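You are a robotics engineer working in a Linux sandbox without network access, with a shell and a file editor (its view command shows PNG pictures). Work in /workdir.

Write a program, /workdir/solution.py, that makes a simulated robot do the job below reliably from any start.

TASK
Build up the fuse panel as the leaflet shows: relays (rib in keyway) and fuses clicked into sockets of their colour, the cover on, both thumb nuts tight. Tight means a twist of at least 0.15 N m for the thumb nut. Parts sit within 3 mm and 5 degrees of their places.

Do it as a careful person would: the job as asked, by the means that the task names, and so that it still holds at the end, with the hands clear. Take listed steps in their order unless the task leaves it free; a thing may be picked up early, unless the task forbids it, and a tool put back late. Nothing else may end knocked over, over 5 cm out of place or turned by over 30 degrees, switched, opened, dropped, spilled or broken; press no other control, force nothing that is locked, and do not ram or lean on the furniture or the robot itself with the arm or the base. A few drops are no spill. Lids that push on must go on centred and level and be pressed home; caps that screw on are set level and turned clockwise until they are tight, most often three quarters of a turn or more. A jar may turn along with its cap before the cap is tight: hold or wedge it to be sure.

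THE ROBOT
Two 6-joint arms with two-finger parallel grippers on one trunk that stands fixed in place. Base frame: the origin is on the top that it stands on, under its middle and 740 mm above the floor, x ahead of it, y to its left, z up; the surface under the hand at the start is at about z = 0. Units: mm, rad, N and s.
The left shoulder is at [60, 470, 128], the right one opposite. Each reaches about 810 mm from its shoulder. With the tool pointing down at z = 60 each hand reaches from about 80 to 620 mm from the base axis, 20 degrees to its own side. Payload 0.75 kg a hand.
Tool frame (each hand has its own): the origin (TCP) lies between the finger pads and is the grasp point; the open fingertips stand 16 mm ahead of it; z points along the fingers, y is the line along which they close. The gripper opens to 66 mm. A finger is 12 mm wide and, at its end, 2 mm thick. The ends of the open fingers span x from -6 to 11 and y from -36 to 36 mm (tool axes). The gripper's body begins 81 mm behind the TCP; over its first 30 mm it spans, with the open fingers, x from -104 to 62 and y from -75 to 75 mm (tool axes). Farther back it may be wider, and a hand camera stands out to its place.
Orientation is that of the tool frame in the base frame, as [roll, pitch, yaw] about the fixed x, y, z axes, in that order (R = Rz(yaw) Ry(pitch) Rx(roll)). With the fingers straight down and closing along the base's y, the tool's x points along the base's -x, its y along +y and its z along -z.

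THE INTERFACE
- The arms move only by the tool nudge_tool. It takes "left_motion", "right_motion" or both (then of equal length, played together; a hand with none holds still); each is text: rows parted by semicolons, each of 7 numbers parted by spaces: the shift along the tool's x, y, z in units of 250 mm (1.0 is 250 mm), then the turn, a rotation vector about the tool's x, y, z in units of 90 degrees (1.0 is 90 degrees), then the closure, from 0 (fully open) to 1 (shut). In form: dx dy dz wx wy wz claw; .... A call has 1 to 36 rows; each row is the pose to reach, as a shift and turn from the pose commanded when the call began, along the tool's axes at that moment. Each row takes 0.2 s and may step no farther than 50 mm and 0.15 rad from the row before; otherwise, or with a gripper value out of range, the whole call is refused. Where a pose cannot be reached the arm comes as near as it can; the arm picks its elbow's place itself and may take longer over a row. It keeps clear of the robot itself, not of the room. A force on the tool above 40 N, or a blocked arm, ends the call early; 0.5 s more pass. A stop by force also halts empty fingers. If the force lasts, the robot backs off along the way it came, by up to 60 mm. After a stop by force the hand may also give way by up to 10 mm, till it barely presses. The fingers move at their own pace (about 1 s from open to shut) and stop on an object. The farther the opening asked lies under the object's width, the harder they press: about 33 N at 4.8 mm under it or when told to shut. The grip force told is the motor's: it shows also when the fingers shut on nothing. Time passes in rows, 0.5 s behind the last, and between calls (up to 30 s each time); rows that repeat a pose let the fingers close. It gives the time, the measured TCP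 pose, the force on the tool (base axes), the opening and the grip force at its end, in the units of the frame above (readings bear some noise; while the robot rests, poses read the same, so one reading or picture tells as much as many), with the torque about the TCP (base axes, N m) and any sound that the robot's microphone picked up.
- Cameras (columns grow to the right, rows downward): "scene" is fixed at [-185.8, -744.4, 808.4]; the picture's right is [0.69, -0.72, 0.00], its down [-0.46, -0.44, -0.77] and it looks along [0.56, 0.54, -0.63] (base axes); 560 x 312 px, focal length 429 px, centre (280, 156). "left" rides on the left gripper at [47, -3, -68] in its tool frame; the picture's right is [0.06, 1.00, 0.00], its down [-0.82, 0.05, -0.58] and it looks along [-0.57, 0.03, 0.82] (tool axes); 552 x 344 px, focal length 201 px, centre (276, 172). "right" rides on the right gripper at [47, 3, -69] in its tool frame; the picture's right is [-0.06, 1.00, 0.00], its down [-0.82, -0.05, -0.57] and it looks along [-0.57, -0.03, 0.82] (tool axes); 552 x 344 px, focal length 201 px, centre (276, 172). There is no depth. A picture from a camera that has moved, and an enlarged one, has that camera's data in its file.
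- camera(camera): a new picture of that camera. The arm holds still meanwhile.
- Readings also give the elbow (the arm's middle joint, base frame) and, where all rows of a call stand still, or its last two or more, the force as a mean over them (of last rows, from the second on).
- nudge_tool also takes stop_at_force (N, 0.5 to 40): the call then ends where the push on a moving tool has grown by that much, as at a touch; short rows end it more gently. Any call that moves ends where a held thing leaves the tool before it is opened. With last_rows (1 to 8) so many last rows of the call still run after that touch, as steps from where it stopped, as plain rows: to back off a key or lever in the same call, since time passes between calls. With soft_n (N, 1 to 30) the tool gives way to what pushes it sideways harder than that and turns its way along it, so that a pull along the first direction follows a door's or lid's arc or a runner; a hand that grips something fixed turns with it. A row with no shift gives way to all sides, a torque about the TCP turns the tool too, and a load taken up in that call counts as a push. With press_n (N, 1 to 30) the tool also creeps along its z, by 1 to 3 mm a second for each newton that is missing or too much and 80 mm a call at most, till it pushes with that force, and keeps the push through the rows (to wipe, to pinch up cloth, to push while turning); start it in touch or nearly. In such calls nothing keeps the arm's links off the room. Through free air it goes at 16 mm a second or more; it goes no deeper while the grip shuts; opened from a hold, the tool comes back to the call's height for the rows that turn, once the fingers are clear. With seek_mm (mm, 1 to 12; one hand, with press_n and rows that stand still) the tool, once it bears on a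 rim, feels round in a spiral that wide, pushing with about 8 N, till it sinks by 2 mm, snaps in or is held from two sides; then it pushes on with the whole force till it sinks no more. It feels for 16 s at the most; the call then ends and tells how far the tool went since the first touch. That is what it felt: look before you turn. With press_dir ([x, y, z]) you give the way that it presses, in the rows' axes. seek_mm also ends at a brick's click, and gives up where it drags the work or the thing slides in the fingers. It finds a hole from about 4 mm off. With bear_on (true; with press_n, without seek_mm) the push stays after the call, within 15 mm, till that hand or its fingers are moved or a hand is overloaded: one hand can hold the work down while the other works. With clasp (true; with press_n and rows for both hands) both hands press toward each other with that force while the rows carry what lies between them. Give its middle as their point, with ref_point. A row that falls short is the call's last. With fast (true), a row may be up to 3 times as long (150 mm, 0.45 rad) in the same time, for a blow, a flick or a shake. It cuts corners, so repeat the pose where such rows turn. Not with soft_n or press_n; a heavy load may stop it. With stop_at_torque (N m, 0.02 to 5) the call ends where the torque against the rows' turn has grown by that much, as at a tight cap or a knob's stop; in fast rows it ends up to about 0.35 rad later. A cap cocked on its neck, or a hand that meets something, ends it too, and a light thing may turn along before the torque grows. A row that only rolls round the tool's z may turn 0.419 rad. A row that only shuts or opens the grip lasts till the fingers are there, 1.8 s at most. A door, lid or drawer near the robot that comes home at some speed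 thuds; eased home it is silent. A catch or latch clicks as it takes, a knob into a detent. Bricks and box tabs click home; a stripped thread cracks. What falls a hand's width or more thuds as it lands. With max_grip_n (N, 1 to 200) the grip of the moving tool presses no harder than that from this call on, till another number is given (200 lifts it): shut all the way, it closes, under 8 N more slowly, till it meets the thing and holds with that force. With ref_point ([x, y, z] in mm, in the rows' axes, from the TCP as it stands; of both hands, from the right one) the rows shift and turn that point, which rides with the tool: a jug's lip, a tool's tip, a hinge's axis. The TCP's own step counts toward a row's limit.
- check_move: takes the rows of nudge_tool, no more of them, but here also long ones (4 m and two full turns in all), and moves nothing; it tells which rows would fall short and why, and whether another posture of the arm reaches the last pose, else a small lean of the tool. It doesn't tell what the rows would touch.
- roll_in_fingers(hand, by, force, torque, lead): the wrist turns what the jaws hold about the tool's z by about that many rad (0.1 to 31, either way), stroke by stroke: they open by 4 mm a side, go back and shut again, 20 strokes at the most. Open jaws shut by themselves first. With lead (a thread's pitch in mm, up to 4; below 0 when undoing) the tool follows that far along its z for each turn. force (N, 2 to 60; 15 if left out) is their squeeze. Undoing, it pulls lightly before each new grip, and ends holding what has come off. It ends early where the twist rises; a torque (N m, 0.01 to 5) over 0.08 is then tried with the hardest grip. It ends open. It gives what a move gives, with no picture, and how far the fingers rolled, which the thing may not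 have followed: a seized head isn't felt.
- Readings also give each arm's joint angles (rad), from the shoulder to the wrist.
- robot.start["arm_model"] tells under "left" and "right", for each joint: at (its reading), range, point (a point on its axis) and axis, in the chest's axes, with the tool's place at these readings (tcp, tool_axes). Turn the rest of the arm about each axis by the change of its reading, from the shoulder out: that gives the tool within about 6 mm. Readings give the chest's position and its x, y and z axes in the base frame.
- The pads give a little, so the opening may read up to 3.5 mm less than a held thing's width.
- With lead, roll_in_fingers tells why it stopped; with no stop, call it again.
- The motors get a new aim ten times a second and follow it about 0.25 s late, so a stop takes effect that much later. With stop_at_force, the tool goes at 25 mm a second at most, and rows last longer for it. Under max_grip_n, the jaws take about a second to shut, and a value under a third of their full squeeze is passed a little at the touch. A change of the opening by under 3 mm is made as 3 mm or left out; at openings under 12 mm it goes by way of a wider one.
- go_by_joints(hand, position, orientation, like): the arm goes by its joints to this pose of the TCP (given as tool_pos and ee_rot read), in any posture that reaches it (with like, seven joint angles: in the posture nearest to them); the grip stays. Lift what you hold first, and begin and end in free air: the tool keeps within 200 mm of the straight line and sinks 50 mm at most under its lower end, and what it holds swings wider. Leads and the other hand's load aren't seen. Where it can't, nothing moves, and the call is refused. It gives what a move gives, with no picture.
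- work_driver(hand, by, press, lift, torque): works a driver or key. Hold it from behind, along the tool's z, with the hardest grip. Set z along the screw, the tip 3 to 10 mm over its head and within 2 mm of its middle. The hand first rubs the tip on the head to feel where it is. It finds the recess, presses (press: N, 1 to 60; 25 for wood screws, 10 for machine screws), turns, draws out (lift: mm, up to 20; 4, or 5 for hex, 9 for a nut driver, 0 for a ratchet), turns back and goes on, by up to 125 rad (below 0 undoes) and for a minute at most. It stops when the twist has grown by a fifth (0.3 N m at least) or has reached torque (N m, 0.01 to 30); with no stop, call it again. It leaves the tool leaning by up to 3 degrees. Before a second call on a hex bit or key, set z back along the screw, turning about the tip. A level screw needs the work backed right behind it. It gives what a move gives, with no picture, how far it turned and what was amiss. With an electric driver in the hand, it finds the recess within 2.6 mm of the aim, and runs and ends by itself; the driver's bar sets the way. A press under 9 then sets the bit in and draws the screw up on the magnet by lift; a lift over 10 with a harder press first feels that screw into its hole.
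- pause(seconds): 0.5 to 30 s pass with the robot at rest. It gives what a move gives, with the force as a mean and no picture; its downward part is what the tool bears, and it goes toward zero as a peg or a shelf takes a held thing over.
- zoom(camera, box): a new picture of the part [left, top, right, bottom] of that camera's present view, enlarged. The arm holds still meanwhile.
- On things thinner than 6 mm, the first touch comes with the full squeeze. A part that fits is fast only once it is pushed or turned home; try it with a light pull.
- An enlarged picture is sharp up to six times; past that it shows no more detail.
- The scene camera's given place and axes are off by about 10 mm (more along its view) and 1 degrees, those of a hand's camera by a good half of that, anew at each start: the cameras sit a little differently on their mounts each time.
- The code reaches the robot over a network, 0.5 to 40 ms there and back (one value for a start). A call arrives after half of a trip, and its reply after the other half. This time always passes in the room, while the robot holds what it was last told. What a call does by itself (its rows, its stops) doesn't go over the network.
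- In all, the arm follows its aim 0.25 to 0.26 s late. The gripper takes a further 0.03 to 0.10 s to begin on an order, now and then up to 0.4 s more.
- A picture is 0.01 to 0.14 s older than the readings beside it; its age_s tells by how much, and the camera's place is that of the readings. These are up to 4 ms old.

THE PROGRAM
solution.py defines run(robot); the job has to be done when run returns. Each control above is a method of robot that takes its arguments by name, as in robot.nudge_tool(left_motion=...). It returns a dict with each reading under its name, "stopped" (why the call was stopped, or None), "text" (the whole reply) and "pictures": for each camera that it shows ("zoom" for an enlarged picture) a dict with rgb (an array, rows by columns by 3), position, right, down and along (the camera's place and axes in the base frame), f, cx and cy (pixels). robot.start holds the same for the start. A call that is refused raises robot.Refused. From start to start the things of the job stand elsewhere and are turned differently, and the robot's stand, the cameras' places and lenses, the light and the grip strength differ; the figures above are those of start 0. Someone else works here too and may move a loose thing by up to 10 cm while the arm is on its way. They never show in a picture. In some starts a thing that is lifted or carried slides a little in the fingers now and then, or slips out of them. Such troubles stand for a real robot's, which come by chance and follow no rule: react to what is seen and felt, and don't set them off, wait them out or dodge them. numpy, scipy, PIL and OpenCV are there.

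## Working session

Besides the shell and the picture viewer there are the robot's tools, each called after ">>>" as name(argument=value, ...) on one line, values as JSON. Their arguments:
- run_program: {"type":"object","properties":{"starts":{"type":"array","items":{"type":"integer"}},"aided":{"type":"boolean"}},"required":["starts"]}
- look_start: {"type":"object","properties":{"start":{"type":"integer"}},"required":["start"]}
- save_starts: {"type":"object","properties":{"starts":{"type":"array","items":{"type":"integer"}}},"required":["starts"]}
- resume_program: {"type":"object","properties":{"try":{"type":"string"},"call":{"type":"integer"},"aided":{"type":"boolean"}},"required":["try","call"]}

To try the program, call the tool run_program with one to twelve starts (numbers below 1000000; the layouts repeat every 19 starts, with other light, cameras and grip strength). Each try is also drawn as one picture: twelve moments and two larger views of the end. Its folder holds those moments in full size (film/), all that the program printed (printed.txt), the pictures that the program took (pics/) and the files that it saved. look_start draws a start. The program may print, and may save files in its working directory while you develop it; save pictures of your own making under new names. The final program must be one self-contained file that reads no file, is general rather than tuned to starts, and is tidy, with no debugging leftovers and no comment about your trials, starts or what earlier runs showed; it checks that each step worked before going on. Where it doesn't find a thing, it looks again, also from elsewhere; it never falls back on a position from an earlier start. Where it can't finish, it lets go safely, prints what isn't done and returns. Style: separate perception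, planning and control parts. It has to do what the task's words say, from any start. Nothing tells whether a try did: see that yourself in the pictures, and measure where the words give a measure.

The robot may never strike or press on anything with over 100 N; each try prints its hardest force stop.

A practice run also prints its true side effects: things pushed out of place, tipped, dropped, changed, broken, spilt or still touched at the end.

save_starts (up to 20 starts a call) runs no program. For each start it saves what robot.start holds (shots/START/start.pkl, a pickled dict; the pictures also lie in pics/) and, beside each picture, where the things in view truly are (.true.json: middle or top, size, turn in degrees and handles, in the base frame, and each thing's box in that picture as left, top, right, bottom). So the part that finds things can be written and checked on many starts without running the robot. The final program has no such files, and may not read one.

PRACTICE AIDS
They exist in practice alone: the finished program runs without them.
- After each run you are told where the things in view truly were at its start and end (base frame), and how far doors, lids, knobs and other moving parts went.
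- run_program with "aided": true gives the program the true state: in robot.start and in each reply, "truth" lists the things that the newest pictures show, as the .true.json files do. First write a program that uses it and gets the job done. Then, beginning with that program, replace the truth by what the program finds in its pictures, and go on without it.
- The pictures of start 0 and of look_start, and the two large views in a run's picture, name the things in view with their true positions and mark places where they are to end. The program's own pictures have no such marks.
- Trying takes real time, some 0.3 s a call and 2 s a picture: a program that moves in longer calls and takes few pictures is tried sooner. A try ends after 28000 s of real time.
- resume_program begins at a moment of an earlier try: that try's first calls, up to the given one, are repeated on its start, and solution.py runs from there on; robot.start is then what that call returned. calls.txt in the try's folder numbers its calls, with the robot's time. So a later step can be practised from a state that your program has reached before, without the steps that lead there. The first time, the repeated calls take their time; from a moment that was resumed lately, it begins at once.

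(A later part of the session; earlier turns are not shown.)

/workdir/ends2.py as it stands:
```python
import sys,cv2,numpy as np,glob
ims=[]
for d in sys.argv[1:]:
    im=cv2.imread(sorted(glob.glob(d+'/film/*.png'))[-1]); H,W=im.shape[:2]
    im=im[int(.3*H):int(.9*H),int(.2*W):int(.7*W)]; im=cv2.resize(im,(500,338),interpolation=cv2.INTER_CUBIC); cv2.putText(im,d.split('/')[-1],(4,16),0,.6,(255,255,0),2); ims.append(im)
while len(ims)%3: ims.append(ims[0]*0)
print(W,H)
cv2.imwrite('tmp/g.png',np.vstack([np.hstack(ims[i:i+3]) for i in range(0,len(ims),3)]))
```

>>> run_program(starts=[340,341,342,343,344,345,346,347,348,349,350,351])

```text
start 340: the program ran to its end; ended at 2111 s after 1582 calls; force stops 0; side effects: none; picture: runs/071_start340/film.png
truly, at the start (base frame, mm): panel cover middle [405.0, -484.0, 29.0], turned 39.0 degrees; blue relay middle [111.0, 321.0, 14.0], turned -30.0 degrees; white relay middle [602.0, 227.0, 14.0], turned 37.0 degrees; purple relay middle [319.0, 346.0, 14.0], turned 105.0 degrees; white relay middle [53.0, 138.0, 14.0], turned 29.0 degrees; blue relay middle [141.0, 255.0, 14.0], turned -14.0 degrees; green blade fuse middle [320.0, 61.0, 5.0], turned 58.0 degrees; yellow blade fuse middle [502.0, 275.0, 5.0], turned 140.0 degrees; red blade fuse middle [124.0, 185.0, 5.0], turned -154.0 degrees; yellow blade fuse middle [438.0, 91.0, 5.0], turned -14.0 degrees; orange blade fuse middle [76.0, -45.0, 5.0], turned 62.0 degrees; blue blade fuse middle [424.0, 27.0, 5.0], turned 116.0 degrees; orange blade fuse middle [317.0, 232.0, 5.0], turned 0.0 degrees; blue blade fuse middle [150.0, 32.0, 5.0], turned -95.0 degrees; yellow blade fuse middle [396.0, 347.0, 5.0], turned 79.0 degrees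; green blade fuse middle [453.0, 350.0, 5.0], turned 70.0 degrees
truly, at the end (base frame, mm): panel cover middle [275.0, -101.0, 59.0], turned 90.0 degrees; blue relay middle [314.0, -189.0, 42.0], turned -90.0 degrees; white relay middle [314.0, -56.0, 42.0], turned -90.0 degrees; purple relay middle [314.0, -100.0, 41.0], turned -90.0 degrees; white relay middle [314.0, -144.0, 41.0], turned -90.0 degrees; blue relay middle [314.0, -11.0, 41.0], turned -90.0 degrees; green blade fuse middle [226.0, -118.0, 39.0], turned 90.0 degrees; yellow blade fuse middle [226.0, -82.0, 39.0], turned 90.0 degrees; yellow blade fuse middle [264.0, -45.0, 39.0], turned 90.0 degrees; blue blade fuse middle [264.0, -193.0, 39.0], turned 90.0 degrees; orange blade fuse middle [226.0, -8.0, 38.0], turned -90.0 degrees; blue blade fuse middle [226.0, -45.0, 39.0], turned 90.0 degrees; yellow blade fuse middle [264.0, -119.0, 39.0], turned 90.0 degrees; green blade fuse middle [226.0, -193.0, 39.0], turned 90.0 degrees; red blade fuse middle [264.0, -82.0, 38.0], turned 90.0 degrees; green blade fuse middle [264.0, -7.0, 39.0], turned 90.0 degrees
The fuse panel is built up.

start 341: the program ran to its end; ended at 2176 s after 1550 calls; force stops 0; side effects: none; picture: runs/071_start341/film.png
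truly, at the start (base frame, mm): panel cover middle [349.0, -389.0, 29.0], turned 5.0 degrees; blue relay middle [243.0, 392.0, 14.0], turned 161.0 degrees; white relay middle [167.0, 128.0, 14.0], turned 149.0 degrees; purple relay middle [311.0, 402.0, 14.0], turned -107.0 degrees; white relay middle [417.0, 228.0, 14.0], turned 25.0 degrees; blue relay middle [152.0, 324.0, 14.0], turned 152.0 degrees; green blade fuse middle [142.0, 54.0, 5.0], turned 8.0 degrees; yellow blade fuse middle [504.0, 232.0, 5.0], turned 59.0 degrees; red blade fuse middle [455.0, -155.0, 5.0], turned 113.0 degrees; yellow blade fuse middle [102.0, 190.0, 5.0], turned -66.0 degrees; orange blade fuse middle [409.0, 22.0, 5.0], turned -140.0 degrees; blue blade fuse middle [290.0, 283.0, 5.0], turned 178.0 degrees; orange blade fuse middle [564.0, 234.0, 5.0], turned 116.0 degrees; blue blade fuse middle [55.0, 265.0, 5.0], turned -118.0 degrees; yellow blade fuse middle [431.0, 384.0, 5.0], turned -41.0 degrees; green blade fuse middle [237.0, 452.0, 5.0], turned 72.0 degrees
truly, at the end (base frame, mm): panel cover middle [274.0, -50.0, 59.0], turned 90.0 degrees; blue relay middle [314.0, 39.0, 41.0], turned -90.0 degrees; white relay middle [314.0, -95.0, 42.0], turned -90.0 degrees; purple relay middle [314.0, -50.0, 41.0], turned -90.0 degrees; white relay middle [314.0, -6.0, 41.0], turned -90.0 degrees; blue relay middle [314.0, -139.0, 41.0], turned -90.0 degrees; green blade fuse middle [226.0, -143.0, 39.0], turned 90.0 degrees; yellow blade fuse middle [226.0, -32.0, 39.0], turned 90.0 degrees; red blade fuse middle [226.0, -105.0, 39.0], turned 90.0 degrees; yellow blade fuse middle [264.0, 5.0, 39.0], turned 90.0 degrees; orange blade fuse middle [264.0, -105.0, 39.0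], turned 90.0 degrees; blue blade fuse middle [226.0, 6.0, 38.0], turned 90.0 degrees; orange blade fuse middle [226.0, 42.0, 39.0], turned 90.0 degrees; blue blade fuse middle [264.0, -143.0, 39.0], turned 90.0 degrees; yellow blade fuse middle [264.0, -69.0, 39.0], turned 90.0 degrees; green blade fuse middle [264.0, 42.0, 39.0], turned 90.0 degrees
Trouble: the white relay does not lie as expected.
The fuse panel is built up.

start 342: the program ran to its end; ended at 2222 s after 1624 calls; force stops 0; side effects: none; picture: runs/071_start342/film.png
truly, at the start (base frame, mm): panel cover middle [345.0, -480.0, 29.0], turned 135.0 degrees; blue relay middle [440.0, 61.0, 14.0], turned -157.0 degrees; white relay middle [333.0, 409.0, 14.0], turned -95.0 degrees; purple relay middle [432.0, 435.0, 14.0], turned 84.0 degrees; white relay middle [546.0, 190.0, 14.0], turned -4.0 degrees; blue relay middle [569.0, 351.0, 14.0], turned 121.0 degrees; green blade fuse middle [462.0, -21.0, 5.0], turned -45.0 degrees; yellow blade fuse middle [421.0, 130.0, 5.0], turned 63.0 degrees; red blade fuse middle [489.0, 251.0, 5.0], turned -48.0 degrees; yellow blade fuse middle [168.0, -71.0, 5.0], turned -118.0 degrees; orange blade fuse middle [402.0, -1.0, 5.0], turned -36.0 degrees; blue blade fuse middle [124.0, 177.0, 5.0], turned 108.0 degrees; orange blade fuse middle [407.0, -103.0, 5.0], turned -48.0 degrees; blue blade fuse middle [268.0, 113.0, 9.0], turned -178.0 degrees; yellow blade fuse middle [162.0, 84.0, 5.0], turned 104.0 degrees; green blade fuse middle [162.0, 301.0, 5.0], turned 10.0 degrees
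truly, at the end (base frame, mm): panel cover middle [275.0, -51.0, 59.0], turned -90.0 degrees; blue relay middle [314.0, -139.0, 41.0], turned -90.0 degrees; white relay middle [314.0, -95.0, 42.0], turned -90.0 degrees; purple relay middle [314.0, -50.0, 42.0], turned -90.0 degrees; white relay middle [314.0, -6.0, 42.0], turned -90.0 degrees; blue relay middle [314.0, 39.0, 41.0], turned -90.0 degrees; green blade fuse middle [264.0, 42.0, 38.0], turned 90.0 degrees; yellow blade fuse middle [226.0, -32.0, 38.0], turned 90.0 degrees; red blade fuse middle [264.0, -32.0, 39.0], turned 90.0 degrees; yellow blade fuse middle [264.0, 5.0, 39.0], turned 90.0 degrees; orange blade fuse middle [264.0, -106.0, 39.0], turned 90.0 degrees; blue blade fuse middle [264.0, -143.0, 39.0], turned 90.0 degrees; orange blade fuse middle [226.0, 43.0, 39.0], turned 90.0 degrees; blue blade fuse middle [226.0, 5.0, 39.0], turned 90.0 degrees; yellow blade fuse middle [264.0, -69.0, 39.0], turned 90.0 degrees; green blade fuse middle [226.0, -143.0, 39.0], turned 90.0 degrees
The fuse panel is built up.

start 343: the program ran to its end; ended at 2209 s after 1609 calls; force stops 0; side effects: none; picture: runs/071_start343/film.png
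truly, at the start (base frame, mm): panel cover middle [386.0, -464.0, 29.0], turned 64.0 degrees; blue relay middle [546.0, 242.0, 14.0], turned 168.0 degrees; white relay middle [167.0, 38.0, 14.0], turned -95.0 degrees; purple relay middle [157.0, 273.0, 14.0], turned 84.0 degrees; white relay middle [428.0, 44.0, 14.0], turned -164.0 degrees; blue relay middle [213.0, 362.0, 14.0], turned 36.0 degrees; green blade fuse middle [272.0, 401.0, 5.0], turned -25.0 degrees; yellow blade fuse middle [96.0, -115.0, 5.0], turned -100.0 degrees; red blade fuse middle [398.0, 124.0, 5.0], turned -2.0 degrees; yellow blade fuse middle [138.0, -60.0, 5.0], turned -41.0 degrees; orange blade fuse middle [457.0, 135.0, 5.0], turned 31.0 degrees; blue blade fuse middle [405.0, 203.0, 5.0], turned 84.0 degrees; orange blade fuse middle [354.0, 388.0, 5.0], turned 117.0 degrees; blue blade fuse middle [501.0, 385.0, 5.0], turned -123.0 degrees; yellow blade fuse middle [285.0, 231.0, 5.0], turned -89.0 degrees; green blade fuse middle [443.0, -69.0, 5.0], turned 22.0 degrees
truly, at the end (base frame, mm): panel cover middle [275.0, -100.0, 59.0], turned 90.0 degrees; blue relay middle [314.0, -189.0, 41.0], turned -90.0 degrees; white relay middle [314.0, -145.0, 41.0], turned -90.0 degrees; purple relay middle [314.0, -101.0, 42.0], turned -90.0 degrees; white relay middle [314.0, -56.0, 41.0], turned -90.0 degrees; blue relay middle [314.0, -11.0, 41.0], turned -90.0 degrees; green blade fuse middle [264.0, -8.0, 39.0], turned 90.0 degrees; yellow blade fuse middle [264.0, -45.0, 39.0], turned 90.0 degrees; red blade fuse middle [226.0, -156.0, 39.0], turned 90.0 degrees; orange blade fuse middle [226.0, -8.0, 39.0], turned 90.0 degrees; blue blade fuse middle [226.0, -45.0,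 39.0], turned 90.0 degrees; orange blade fuse middle [264.0, -156.0, 39.0], turned 90.0 degrees; yellow blade fuse middle [226.0, -82.0, 39.0], turned 90.0 degrees; red blade fuse middle [264.0, -82.0, 39.0], turned 90.0 degrees; thumb nut middle [275.0, 24.0, 77.0], turned -75.0 degrees; relay carrier middle [330.0, 275.0, 10.0], turned -90.0 degrees
The fuse panel is built up.

start 344: the program ran to its end; ended at 2869 s after 2031 calls; force stops 0; side effects: none; picture: runs/071_start344/film.png
truly, at the start (base frame, mm): panel cover middle [337.0, -384.0, 29.0], turned 127.0 degrees; blue relay middle [418.0, 277.0, 14.0], turned 56.0 degrees; white relay middle [371.0, 511.0, 14.0], turned 162.0 degrees; purple relay middle [270.0, 561.0, 14.0], turned 97.0 degrees; white relay middle [537.0, 466.0, 14.0], turned -99.0 degrees; blue relay middle [442.0, 173.0, 14.0], turned -104.0 degrees; green blade fuse middle [432.0, 124.0, 5.0], turned 120.0 degrees; yellow blade fuse middle [459.0, 537.0, 5.0], turned 160.0 degrees; red blade fuse middle [241.0, 245.0, 5.0], turned 75.0 degrees; yellow blade fuse middle [420.0, 59.0, 5.0], turned 17.0 degrees; orange blade fuse middle [50.0, 141.0, 5.0], turned 82.0 degrees; blue blade fuse middle [384.0, 109.0, 5.0], turned -126.0 degrees; orange blade fuse middle [384.0, -92.0, 5.0], turned -92.0 degrees; blue blade fuse middle [496.0, 406.0, 5.0], turned -171.0 degrees; yellow blade fuse middle [442.0, 346.0, 5.0], turned -8.0 degrees; green blade fuse middle [428.0, 228.0, 5.0], turned -96.0 degrees
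truly, at the end (base frame, mm): panel cover middle [275.0, 50.0, 59.0], turned 90.0 degrees; blue relay middle [314.0, -39.0, 41.0], turned -90.0 degrees; white relay middle [314.0, 6.0, 41.0], turned -90.0 degrees; purple relay middle [314.0, 50.0, 41.0], turned -90.0 degrees; white relay middle [314.0, 95.0, 42.0], turned -90.0 degrees; blue relay middle [314.0, 139.0, 41.0], turned -90.0 degrees; green blade fuse middle [226.0, 31.0, 39.0], turned 90.0 degrees; yellow blade fuse middle [264.0, 32.0, 39.0], turned 90.0 degrees; yellow blade fuse middle [226.0, 69.0, 39.0], turned 90.0 degrees; blue blade fuse middle [226.0, 106.0, 39.0], turned 90.0 degrees; orange blade fuse middle [226.0, 143.0, 39.0], turned 90.0 degrees; blue blade fuse middle [264.0, -43.0, 39.0], turned 90.0 degrees; yellow blade fuse middle [264.0, 106.0, 39.0], turned 90.0 degrees; green blade fuse middle [226.0, -43.0, 39.0], turned 90.0 degrees; green blade fuse middle [264.0, 143.0, 39.0], turned 90.0 degrees; thumb nut middle [275.0, 174.0, 77.0], turned 154.0 degrees
Trouble: the green fuse does not lie as expected.
Trouble: the green fuse slipped from the fingers.
The fuse panel is built up.

start 345: the program ran to its end; ended at 2317 s after 1654 calls; force stops 0; side effects: none; picture: runs/071_start345/film.png
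truly, at the start (base frame, mm): panel cover middle [273.0, -434.0, 29.0], turned 90.0 degrees; blue relay middle [89.0, 333.0, 14.0], turned -43.0 degrees; white relay middle [386.0, 368.0, 14.0], turned 172.0 degrees; purple relay middle [558.0, 230.0, 14.0], turned 166.0 degrees; white relay middle [354.0, 109.0, 14.0], turned 82.0 degrees; blue relay middle [363.0, 415.0, 14.0], turned 137.0 degrees; green blade fuse middle [535.0, 349.0, 5.0], turned -115.0 degrees; yellow blade fuse middle [113.0, 135.0, 5.0], turned 100.0 degrees; red blade fuse middle [413.0, 126.0, 5.0], turned -127.0 degrees; yellow blade fuse middle [454.0, 259.0, 5.0], turned -44.0 degrees; orange blade fuse middle [101.0, -78.0, 5.0], turned 97.0 degrees; blue blade fuse middle [409.0, 39.0, 5.0], turned 54.0 degrees; orange blade fuse middle [220.0, 429.0, 5.0], turned 165.0 degrees; blue blade fuse middle [134.0, 2.0, 5.0], turned -58.0 degrees; yellow blade fuse middle [420.0, 201.0, 5.0], turned -2.0 degrees; green blade fuse middle [524.0, 294.0, 5.0], turned -173.0 degrees
truly, at the end (base frame, mm): panel cover middle [275.0, -51.0, 59.0], turned 90.0 degrees; blue relay middle [314.0, -139.0, 41.0], turned -90.0 degrees; white relay middle [314.0, -6.0, 41.0], turned -90.0 degrees; purple relay middle [314.0, -50.0, 41.0], turned -90.0 degrees; white relay middle [314.0, -95.0, 41.0], turned -90.0 degrees; blue relay middle [314.0, 39.0, 41.0], turned -90.0 degrees; green blade fuse middle [226.0, -69.0, 39.0], turned 90.0 degrees; red blade fuse middle [226.0, -106.0, 39.0], turned 90.0 degrees; yellow blade fuse middle [264.0, 6.0, 39.0], turned 90.0 degrees; orange blade fuse middle [226.0, 43.0, 38.0], turned 90.0 degrees; blue blade fuse middle [226.0, 6.0, 39.0], turned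 90.0 degrees; yellow blade fuse middle [226.0, -32.0, 39.0], turned 90.0 degrees; green blade fuse middle [264.0, 43.0, 39.0], turned 90.0 degrees; thumb nut middle [275.0, 74.0, 77.0], turned -121.0 degrees; relay carrier middle [328.0, 328.0, 10.0], turned -91.0 degrees
Trouble: the rib of the blue relay is on another side.
Trouble: the green fuse does not lie as expected.
Trouble: the dark cover slipped from the fingers.
The fuse panel is built up.

start 346: the program ran to its end; ended at 2438 s after 1721 calls; force stops 1, the hardest at 40 N; side effects: none; picture: runs/071_start346/film.png
truly, at the start (base frame, mm): panel cover middle [374.0, -476.0, 29.0], turned 4.0 degrees; blue relay middle [593.0, 381.0, 14.0], turned 138.0 degrees; white relay middle [119.0, 157.0, 14.0], turned 32.0 degrees; purple relay middle [403.0, 422.0, 14.0], turned 56.0 degrees; white relay middle [575.0, 284.0, 14.0], turned 151.0 degrees; blue relay middle [61.0, 259.0, 14.0], turned 135.0 degrees; green blade fuse middle [508.0, 181.0, 5.0], turned -43.0 degrees; yellow blade fuse middle [397.0, 275.0, 5.0], turned 26.0 degrees; red blade fuse middle [394.0, -180.0, 5.0], turned 158.0 degrees; yellow blade fuse middle [446.0, 217.0, 5.0], turned 33.0 degrees; orange blade fuse middle [433.0, -39.0, 5.0], turned -85.0 degrees; blue blade fuse middle [612.0, 194.0, 5.0], turned 139.0 degrees; orange blade fuse middle [131.0, 237.0, 5.0], turned -109.0 degrees; blue blade fuse middle [425.0, -103.0, 5.0], turned -25.0 degrees; yellow blade fuse middle [149.0, -39.0, 5.0], turned 89.0 degrees; green blade fuse middle [158.0, 35.0, 5.0], turned 76.0 degrees
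truly, at the end (base frame, mm): panel cover middle [275.0, -51.0, 59.0], turned 90.0 degrees; blue relay middle [314.0, 39.0, 41.0], turned -90.0 degrees; white relay middle [314.0, -95.0, 42.0], turned -90.0 degrees; purple relay middle [314.0, -50.0, 41.0], turned -90.0 degrees; white relay middle [314.0, -6.0, 42.0], turned -90.0 degrees; blue relay middle [314.0, -139.0, 42.0], turned -90.0 degrees; green blade fuse middle [226.0, -68.0, 39.0], turned 90.0 degrees; yellow blade fuse middle [226.0, -32.0, 38.0], turned -90.0 degrees; red blade fuse middle [226.0, -106.0, 39.0], turned 90.0 degrees; yellow blade fuse middle [264.0, 6.0, 39.0], turned 90.0 degrees; orange blade fuse middle [264.0, -106.0, 39.0], turned 90.0 degrees; blue blade fuse middle [226.0, 5.0, 38.0], turned 90.0 degrees; orange blade fuse middle [226.0, 42.0, 38.0], turned 90.0 degrees; blue blade fuse middle [264.0, -143.0, 39.0], turned 90.0 degrees; green blade fuse middle [264.0, 43.0, 39.0], turned 90.0 degrees; red blade fuse middle [264.0, -32.0, 38.0], turned 90.0 degrees
Trouble: the fingers missed the blue fuse.
The fuse panel is built up.

start 347: the program ran to its end; ended at 2429 s after 1752 calls; force stops 0; side effects: none; picture: runs/071_start347/film.png
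truly, at the start (base frame, mm): panel cover middle [451.0, -484.0, 29.0], turned -176.0 degrees; blue relay middle [87.0, 109.0, 14.0], turned 133.0 degrees; white relay middle [242.0, 115.0, 15.0], turned 166.0 degrees; purple relay middle [451.0, 154.0, 14.0], turned -135.0 degrees; white relay middle [532.0, 232.0, 14.0], turned 173.0 degrees; blue relay middle [130.0, 298.0, 14.0], turned 17.0 degrees; green blade fuse middle [525.0, 383.0, 5.0], turned 67.0 degrees; yellow blade fuse middle [329.0, 440.0, 5.0], turned 111.0 degrees; red blade fuse middle [460.0, 33.0, 5.0], turned 120.0 degrees; yellow blade fuse middle [320.0, 282.0, 5.0], turned 178.0 degrees; orange blade fuse middle [102.0, 44.0, 5.0], turned 112.0 degrees; blue blade fuse middle [188.0, 101.0, 5.0], turned 122.0 degrees; orange blade fuse middle [15.0, 180.0, 5.0], turned 150.0 degrees; blue blade fuse middle [186.0, 178.0, 5.0], turned 142.0 degrees; yellow blade fuse middle [456.0, 254.0, 5.0], turned -98.0 degrees; green blade fuse middle [428.0, -32.0, 5.0], turned -121.0 degrees
truly, at the end (base frame, mm): panel cover middle [275.0, -50.0, 59.0], turned -90.0 degrees; blue relay middle [314.0, -139.0, 41.0], turned -90.0 degrees; white relay middle [314.0, -6.0, 41.0], turned -90.0 degrees; purple relay middle [314.0, -50.0, 41.0], turned -90.0 degrees; white relay middle [314.0, -95.0, 42.0], turned -90.0 degrees; blue relay middle [314.0, 39.0, 41.0], turned -90.0 degrees; green blade fuse middle [226.0, -68.0, 39.0], turned 90.0 degrees; yellow blade fuse middle [264.0, 6.0, 39.0], turned 90.0 degrees; red blade fuse middle [226.0, -106.0, 39.0], turned 90.0 degrees; yellow blade fuse middle [226.0, -32.0, 39.0], turned -90.0 degrees; orange blade fuse middle [264.0, -106.0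, 39.0], turned 90.0 degrees; blue blade fuse middle [226.0, 6.0, 38.0], turned 90.0 degrees; orange blade fuse middle [226.0, 42.0, 39.0], turned 90.0 degrees; blue blade fuse middle [264.0, -143.0, 39.0], turned -90.0 degrees; yellow blade fuse middle [264.0, -69.0, 39.0], turned 90.0 degrees; green blade fuse middle [226.0, -143.0, 39.0], turned 90.0 degrees
Trouble: the white relay slipped from the fingers.
Trouble: the dark thumb nut does not lie as expected.
The fuse panel is built up.

start 348: the program ran to its end; ended at 2287 s after 1648 calls; force stops 0; side effects: none; picture: runs/071_start348/film.png
truly, at the start (base frame, mm): panel cover middle [422.0, -480.0, 29.0], turned -164.0 degrees; blue relay middle [296.0, 376.0, 14.0], turned -143.0 degrees; white relay middle [431.0, 207.0, 14.0], turned 102.0 degrees; purple relay middle [450.0, 26.0, 14.0], turned 79.0 degrees; white relay middle [651.0, 211.0, 14.0], turned -115.0 degrees; blue relay middle [72.0, 130.0, 14.0], turned -146.0 degrees; green blade fuse middle [427.0, 161.0, 5.0], turned 178.0 degrees; yellow blade fuse middle [231.0, 62.0, 5.0], turned 138.0 degrees; red blade fuse middle [558.0, 196.0, 5.0], turned -107.0 degrees; yellow blade fuse middle [140.0, -104.0, 5.0], turned -165.0 degrees; orange blade fuse middle [406.0, 374.0, 5.0], turned 51.0 degrees; blue blade fuse middle [59.0, 246.0, 5.0], turned -62.0 degrees; orange blade fuse middle [423.0, 87.0, 5.0], turned 18.0 degrees; blue blade fuse middle [84.0, 20.0, 5.0], turned -125.0 degrees; green blade fuse middle [158.0, 27.0, 5.0], turned 162.0 degrees; red blade fuse middle [416.0, -72.0, 5.0], turned -153.0 degrees
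truly, at the end (base frame, mm): panel cover middle [275.0, -101.0, 59.0], turned -90.0 degrees; blue relay middle [314.0, -189.0, 41.0], turned -90.0 degrees; white relay middle [314.0, -145.0, 42.0], turned -90.0 degrees; purple relay middle [314.0, -100.0, 41.0], turned -90.0 degrees; white relay middle [314.0, -56.0, 42.0], turned -90.0 degrees; blue relay middle [314.0, -11.0, 41.0], turned -90.0 degrees; green blade fuse middle [226.0, -118.0, 39.0], turned 90.0 degrees; yellow blade fuse middle [226.0, -82.0, 39.0], turned 90.0 degrees; red blade fuse middle [264.0, -82.0, 39.0], turned 90.0 degrees; orange blade fuse middle [226.0, -8.0, 38.0], turned 90.0 degrees; orange blade fuse middle [264.0, -156.0, 39.0], turned 90.0 degrees; yellow blade fuse middle [264.0, -45.0, 39.0], turned 90.0 degrees; red blade fuse middle [226.0, -156.0, 39.0], turned 90.0 degrees; green blade fuse middle [264.0, -7.0, 38.0], turned 90.0 degrees; thumb nut middle [275.0, 24.0, 77.0], turned 113.0 degrees; relay carrier middle [330.0, 275.0, 10.0], turned -90.0 degrees
Trouble: the purple relay does not show in the fingers.
Trouble: the white relay slipped from the fingers.
The fuse panel is built up.

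start 349: the program ran to its end; ended at 2397 s after 1740 calls; force stops 0; side effects: none; picture: runs/071_start349/film.png
truly, at the start (base frame, mm): panel cover middle [331.0, -376.0, 29.0], turned -168.0 degrees; blue relay middle [518.0, 247.0, 14.0], turned 101.0 degrees; white relay middle [494.0, 399.0, 14.0], turned -54.0 degrees; purple relay middle [476.0, 15.0, 14.0], turned -37.0 degrees; white relay middle [369.0, 396.0, 14.0], turned 45.0 degrees; blue relay middle [62.0, 293.0, 14.0], turned -21.0 degrees; green blade fuse middle [290.0, 105.0, 10.0], turned 78.0 degrees; yellow blade fuse middle [110.0, 7.0, 5.0], turned -99.0 degrees; red blade fuse middle [123.0, -77.0, 5.0], turned -153.0 degrees; yellow blade fuse middle [429.0, 114.0, 5.0], turned 49.0 degrees; orange blade fuse middle [283.0, 416.0, 5.0], turned 145.0 degrees; blue blade fuse middle [436.0, -56.0, 5.0], turned 58.0 degrees; orange blade fuse middle [149.0, 87.0, 5.0], turned 45.0 degrees; blue blade fuse middle [40.0, 146.0, 5.0], turned 141.0 degrees; yellow blade fuse middle [258.0, 119.0, 5.0], turned -112.0 degrees; green blade fuse middle [207.0, 438.0, 5.0], turned -56.0 degrees
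truly, at the end (base frame, mm): panel cover middle [274.0, -51.0, 59.0], turned -90.0 degrees; blue relay middle [314.0, -139.0, 42.0], turned -90.0 degrees; white relay middle [314.0, -95.0, 41.0], turned -90.0 degrees; purple relay middle [314.0, -51.0, 42.0], turned -90.0 degrees; white relay middle [314.0, -6.0, 41.0], turned -90.0 degrees; blue relay middle [314.0, 39.0, 41.0], turned -90.0 degrees; green blade fuse middle [226.0, -142.0, 39.0], turned 90.0 degrees; yellow blade fuse middle [264.0, -69.0, 39.0], turned 90.0 degrees; yellow blade fuse middle [264.0, 5.0, 38.0], turned 90.0 degrees; orange blade fuse middle [264.0, -106.0, 39.0], turned 90.0 degrees; blue blade fuse middle [226.0, 6.0, 39.0], turned 90.0 degrees; orange blade fuse middle [226.0, 43.0, 38.0], turned 90.0 degrees; blue blade fuse middle [264.0, -143.0, 39.0], turned 90.0 degrees; yellow blade fuse middle [226.0, -32.0, 39.0], turned 90.0 degrees; green blade fuse middle [226.0, -68.0, 39.0], turned 90.0 degrees; green blade fuse middle [264.0, 43.0, 38.0], turned 90.0 degrees
Trouble: the fingers missed the green fuse.
The fuse panel is built up.

start 350: the program ran to its end; ended at 2464 s after 1663 calls; force stops 0; side effects: none; picture: runs/071_start350/film.png
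truly, at the start (base frame, mm): panel cover middle [386.0, -476.0, 29.0], turned 42.0 degrees; blue relay middle [514.0, 384.0, 14.0], turned 47.0 degrees; white relay middle [425.0, 107.0, 14.0], turned -133.0 degrees; purple relay middle [220.0, 406.0, 14.0], turned -149.0 degrees; white relay middle [311.0, 385.0, 14.0], turned -26.0 degrees; blue relay middle [69.0, 68.0, 14.0], turned 89.0 degrees; green blade fuse middle [395.0, 180.0, 5.0], turned -180.0 degrees; yellow blade fuse middle [285.0, 446.0, 5.0], turned -156.0 degrees; red blade fuse middle [122.0, -120.0, 5.0], turned 33.0 degrees; yellow blade fuse middle [441.0, 233.0, 5.0], turned 144.0 degrees; orange blade fuse middle [523.0, 204.0, 5.0], turned 126.0 degrees; blue blade fuse middle [522.0, 282.0, 5.0], turned 47.0 degrees; orange blade fuse middle [445.0, 16.0, 5.0], turned -156.0 degrees; blue blade fuse middle [414.0, 267.0, 5.0], turned 163.0 degrees; yellow blade fuse middle [440.0, -177.0, 5.0], turned 82.0 degrees; green blade fuse middle [299.0, 124.0, 6.0], turned -69.0 degrees
truly, at the end (base frame, mm): panel cover middle [274.0, -50.0, 59.0], turned 90.0 degrees; blue relay middle [314.0, -139.0, 41.0], turned -90.0 degrees; white relay middle [314.0, -95.0, 41.0], turned -90.0 degrees; purple relay middle [314.0, -50.0, 41.0], turned -90.0 degrees; white relay middle [314.0, -6.0, 41.0], turned -90.0 degrees; blue relay middle [314.0, 39.0, 41.0], turned -90.0 degrees; green blade fuse middle [226.0, -68.0, 38.0], turned 90.0 degrees; yellow blade fuse middle [264.0, -69.0, 39.0], turned 90.0 degrees; red blade fuse middle [264.0, -31.0, 39.0], turned 90.0 degrees; yellow blade fuse middle [264.0, 6.0, 38.0], turned 90.0 degrees; orange blade fuse middle [226.0, 43.0, 39.0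], turned 90.0 degrees; blue blade fuse middle [226.0, 5.0, 39.0], turned 90.0 degrees; orange blade fuse middle [264.0, -106.0, 39.0], turned 90.0 degrees; blue blade fuse middle [264.0, -142.0, 38.0], turned 90.0 degrees; yellow blade fuse middle [226.0, -31.0, 39.0], turned 90.0 degrees; green blade fuse middle [226.0, -143.0, 38.0], turned 90.0 degrees
Trouble: the white relay does not lie as expected.
The fuse panel is built up.

start 351: the program ran to its end; ended at 2251 s after 1599 calls; force stops 0; side effects: none; picture: runs/071_start351/film.png
truly, at the start (base frame, mm): panel cover middle [291.0, -469.0, 29.0], turned 63.0 degrees; blue relay middle [449.0, 222.0, 14.0], turned -26.0 degrees; white relay middle [525.0, 373.0, 14.0], turned -33.0 degrees; purple relay middle [426.0, 309.0, 27.0], turned -90.0 degrees; white relay middle [156.0, 237.0, 14.0], turned 143.0 degrees; green blade fuse middle [417.0, 140.0, 5.0], turned -96.0 degrees; yellow blade fuse middle [299.0, 395.0, 5.0], turned 38.0 degrees; red blade fuse middle [544.0, 194.0, 5.0], turned -144.0 degrees; yellow blade fuse middle [427.0, 52.0, 5.0], turned -25.0 degrees; blue blade fuse middle [299.0, 108.0, 8.0], turned -168.0 degrees; orange blade fuse middle [418.0, -9.0, 5.0], turned 159.0 degrees; blue blade fuse middle [355.0, 120.0, 5.0], turned -177.0 degrees; yellow blade fuse middle [396.0, -74.0, 6.0], turned -62.0 degrees; green blade fuse middle [390.0, 414.0, 5.0], turned 139.0 degrees; green blade fuse middle [227.0, 422.0, 5.0], turned 120.0 degrees; thumb nut middle [440.0, -126.0, 8.0], turned -33.0 degrees
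truly, at the end (base frame, mm): panel cover middle [274.0, -51.0, 59.0], turned 90.0 degrees; blue relay middle [314.0, 39.0, 41.0], turned -90.0 degrees; purple relay middle [314.0, -50.0, 41.0], turned -90.0 degrees; white relay middle [314.0, -6.0, 42.0], turned -90.0 degrees; green blade fuse middle [226.0, -143.0, 39.0], turned 90.0 degrees; yellow blade fuse middle [264.0, 5.0, 39.0], turned 90.0 degrees; red blade fuse middle [264.0, -32.0, 39.0], turned 90.0 degrees; yellow blade fuse middle [264.0, -69.0, 39.0], turned 90.0 degrees; orange blade fuse middle [226.0, 43.0, 38.0], turned 90.0 degrees; blue blade fuse middle [226.0, 5.0, 38.0], turned 90.0 degrees; orange blade fuse middle [264.0, -106.0, 39.0], turned 90.0 degrees; blue blade fuse middle [264.0, -143.0, 39.0], turned 90.0 degrees; yellow blade fuse middle [226.0, -31.0, 39.0], turned 90.0 degrees; green blade fuse middle [264.0, 42.0, 39.0], turned 90.0 degrees; green blade fuse middle [226.0, -69.0, 39.0], turned 90.0 degrees; thumb nut middle [275.0, 74.0, 77.0], turned 108.0 degrees
Trouble: the fingers missed the orange fuse.
Trouble: the fingers missed the orange fuse.
The fuse panel is built up.
```

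```bash
cd /workdir && cmp solution.py fp.py && echo same && python3 -m py_compile solution.py && wc -l solution.py && grep -nE "open\(|truth|imwrite|\.save\(|pickle|^import|^from" solution.py; python3 ends2.py runs/071_start* ; ls -d runs/071_start*
```

```text
same
2776 solution.py
6:import collections
7:import contextlib
8:import copy
9:import functools
10:import itertools
12:import cv2
13:import numpy as np
14:from scipy.optimize import least_squares
15:from scipy.spatial import ConvexHull
16:from scipy.spatial.transform import Rotation
2206:    def into_the_open(self, away_from=None):
2228:            return self.into_the_open() or self.ready_to_tip()
2229:        return easier(self.into_the_open(), self.ready_to_tip)
2571:                if move := self.planner(other).into_the_open(away_from=thing.place):
640 400
runs/071_start340
runs/071_start341
runs/071_start342
runs/071_start343
runs/071_start344
runs/071_start345
runs/071_start346
runs/071_start347
runs/071_start348
runs/071_start349
runs/071_start350
runs/071_start351
```

View /workdir/tmp/g.png

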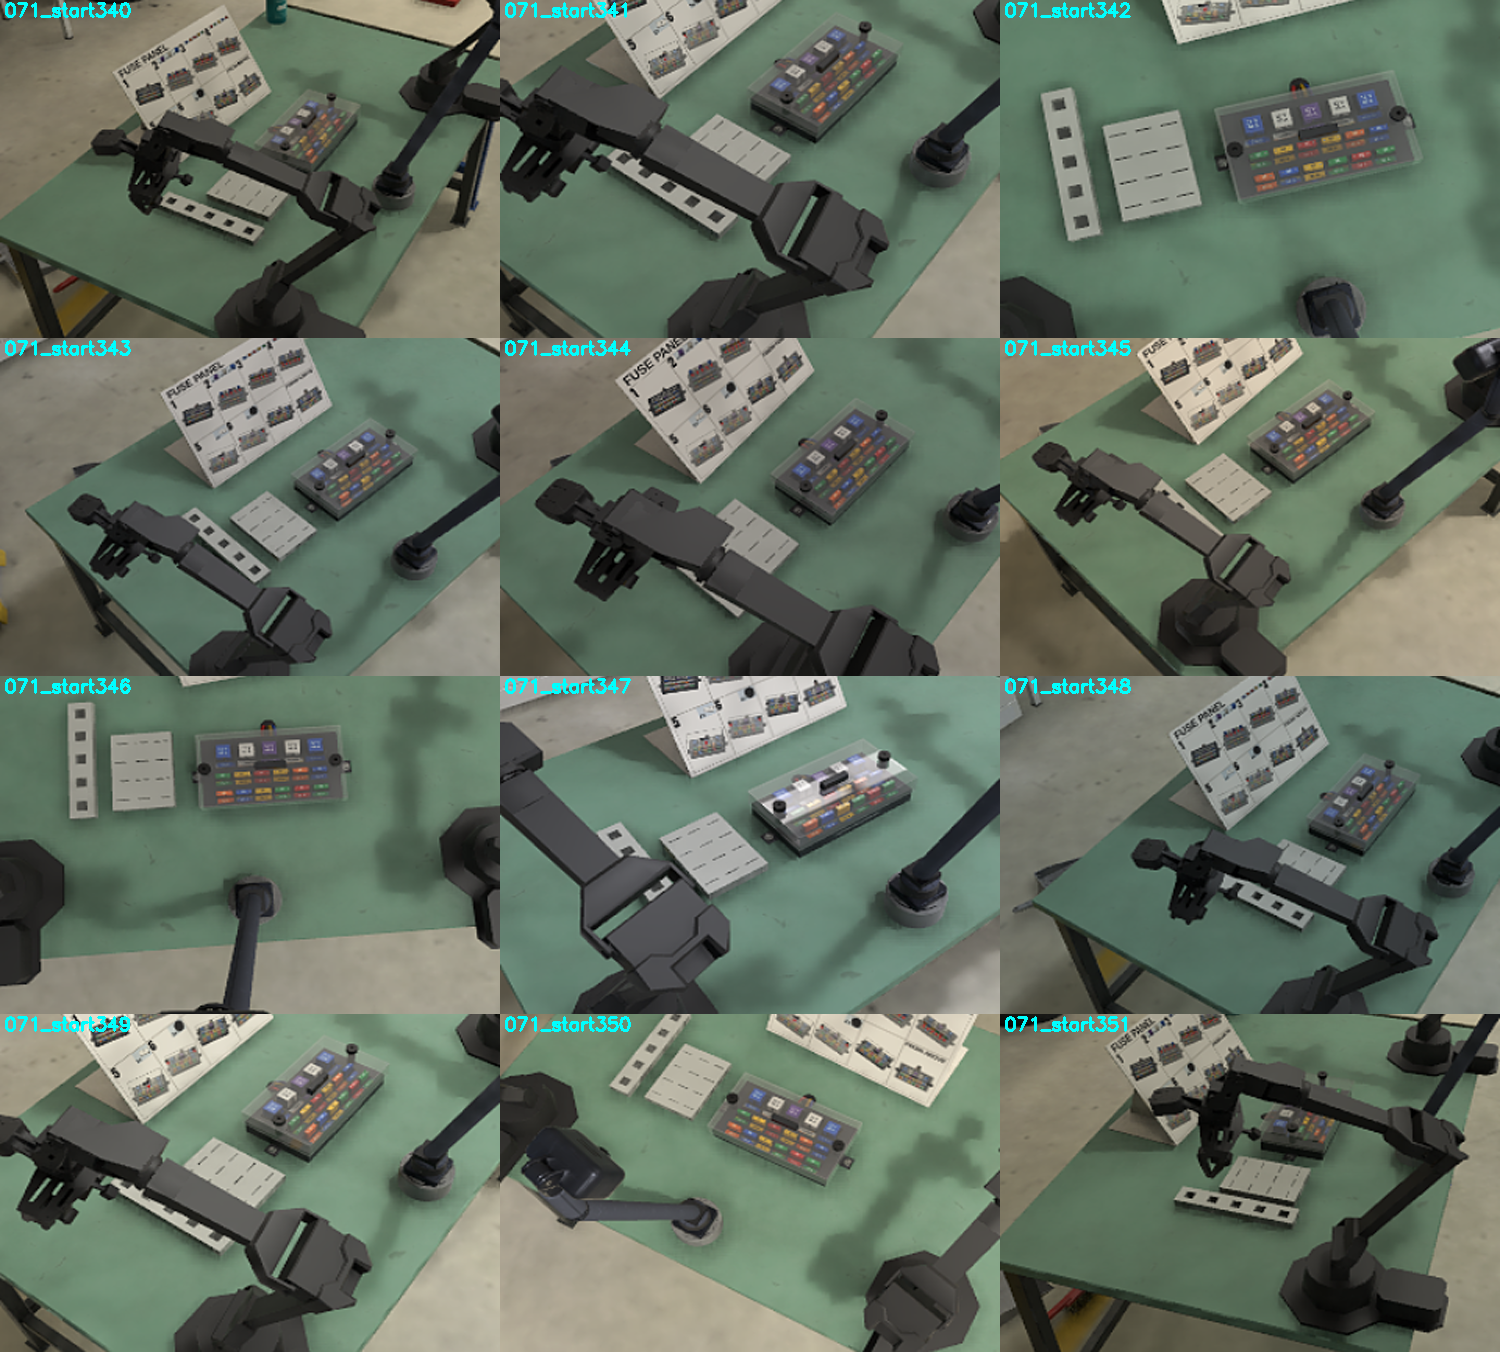

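```bash
cd /workdir && for d in runs/071_start*; do echo "== $d"; cut -c1-160 $d/printed.txt | head -20; done; ls runs/071_start351
```

```text
== runs/071_start340
The fuse panel is built up.
== runs/071_start341
Trouble: the white relay does not lie as expected.
The fuse panel is built up.
== runs/071_start342
The fuse panel is built up.
== runs/071_start343
The fuse panel is built up.
== runs/071_start344
Trouble: the green fuse does not lie as expected.
Trouble: the green fuse slipped from the fingers.
The fuse panel is built up.
== runs/071_start345
Trouble: the rib of the blue relay is on another side.
Trouble: the green fuse does not lie as expected.
Trouble: the dark cover slipped from the fingers.
The fuse panel is built up.
== runs/071_start346
Trouble: the fingers missed the blue fuse.
The fuse panel is built up.
== runs/071_start347
Trouble: the white relay slipped from the fingers.
Trouble: the dark thumb nut does not lie as expected.
The fuse panel is built up.
== runs/071_start348
Trouble: the purple relay does not show in the fingers.
Trouble: the white relay slipped from the fingers.
The fuse panel is built up.
== runs/071_start349
Trouble: the fingers missed the green fuse.
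The fuse panel is built up.
== runs/071_start350
Trouble: the white relay does not lie as expected.
The fuse panel is built up.
== runs/071_start351
Trouble: the fingers missed the orange fuse.
Trouble: the fingers missed the orange fuse.
The fuse panel is built up.
calls.txt
film
film.png
pics
printed.txt
solution.py
```

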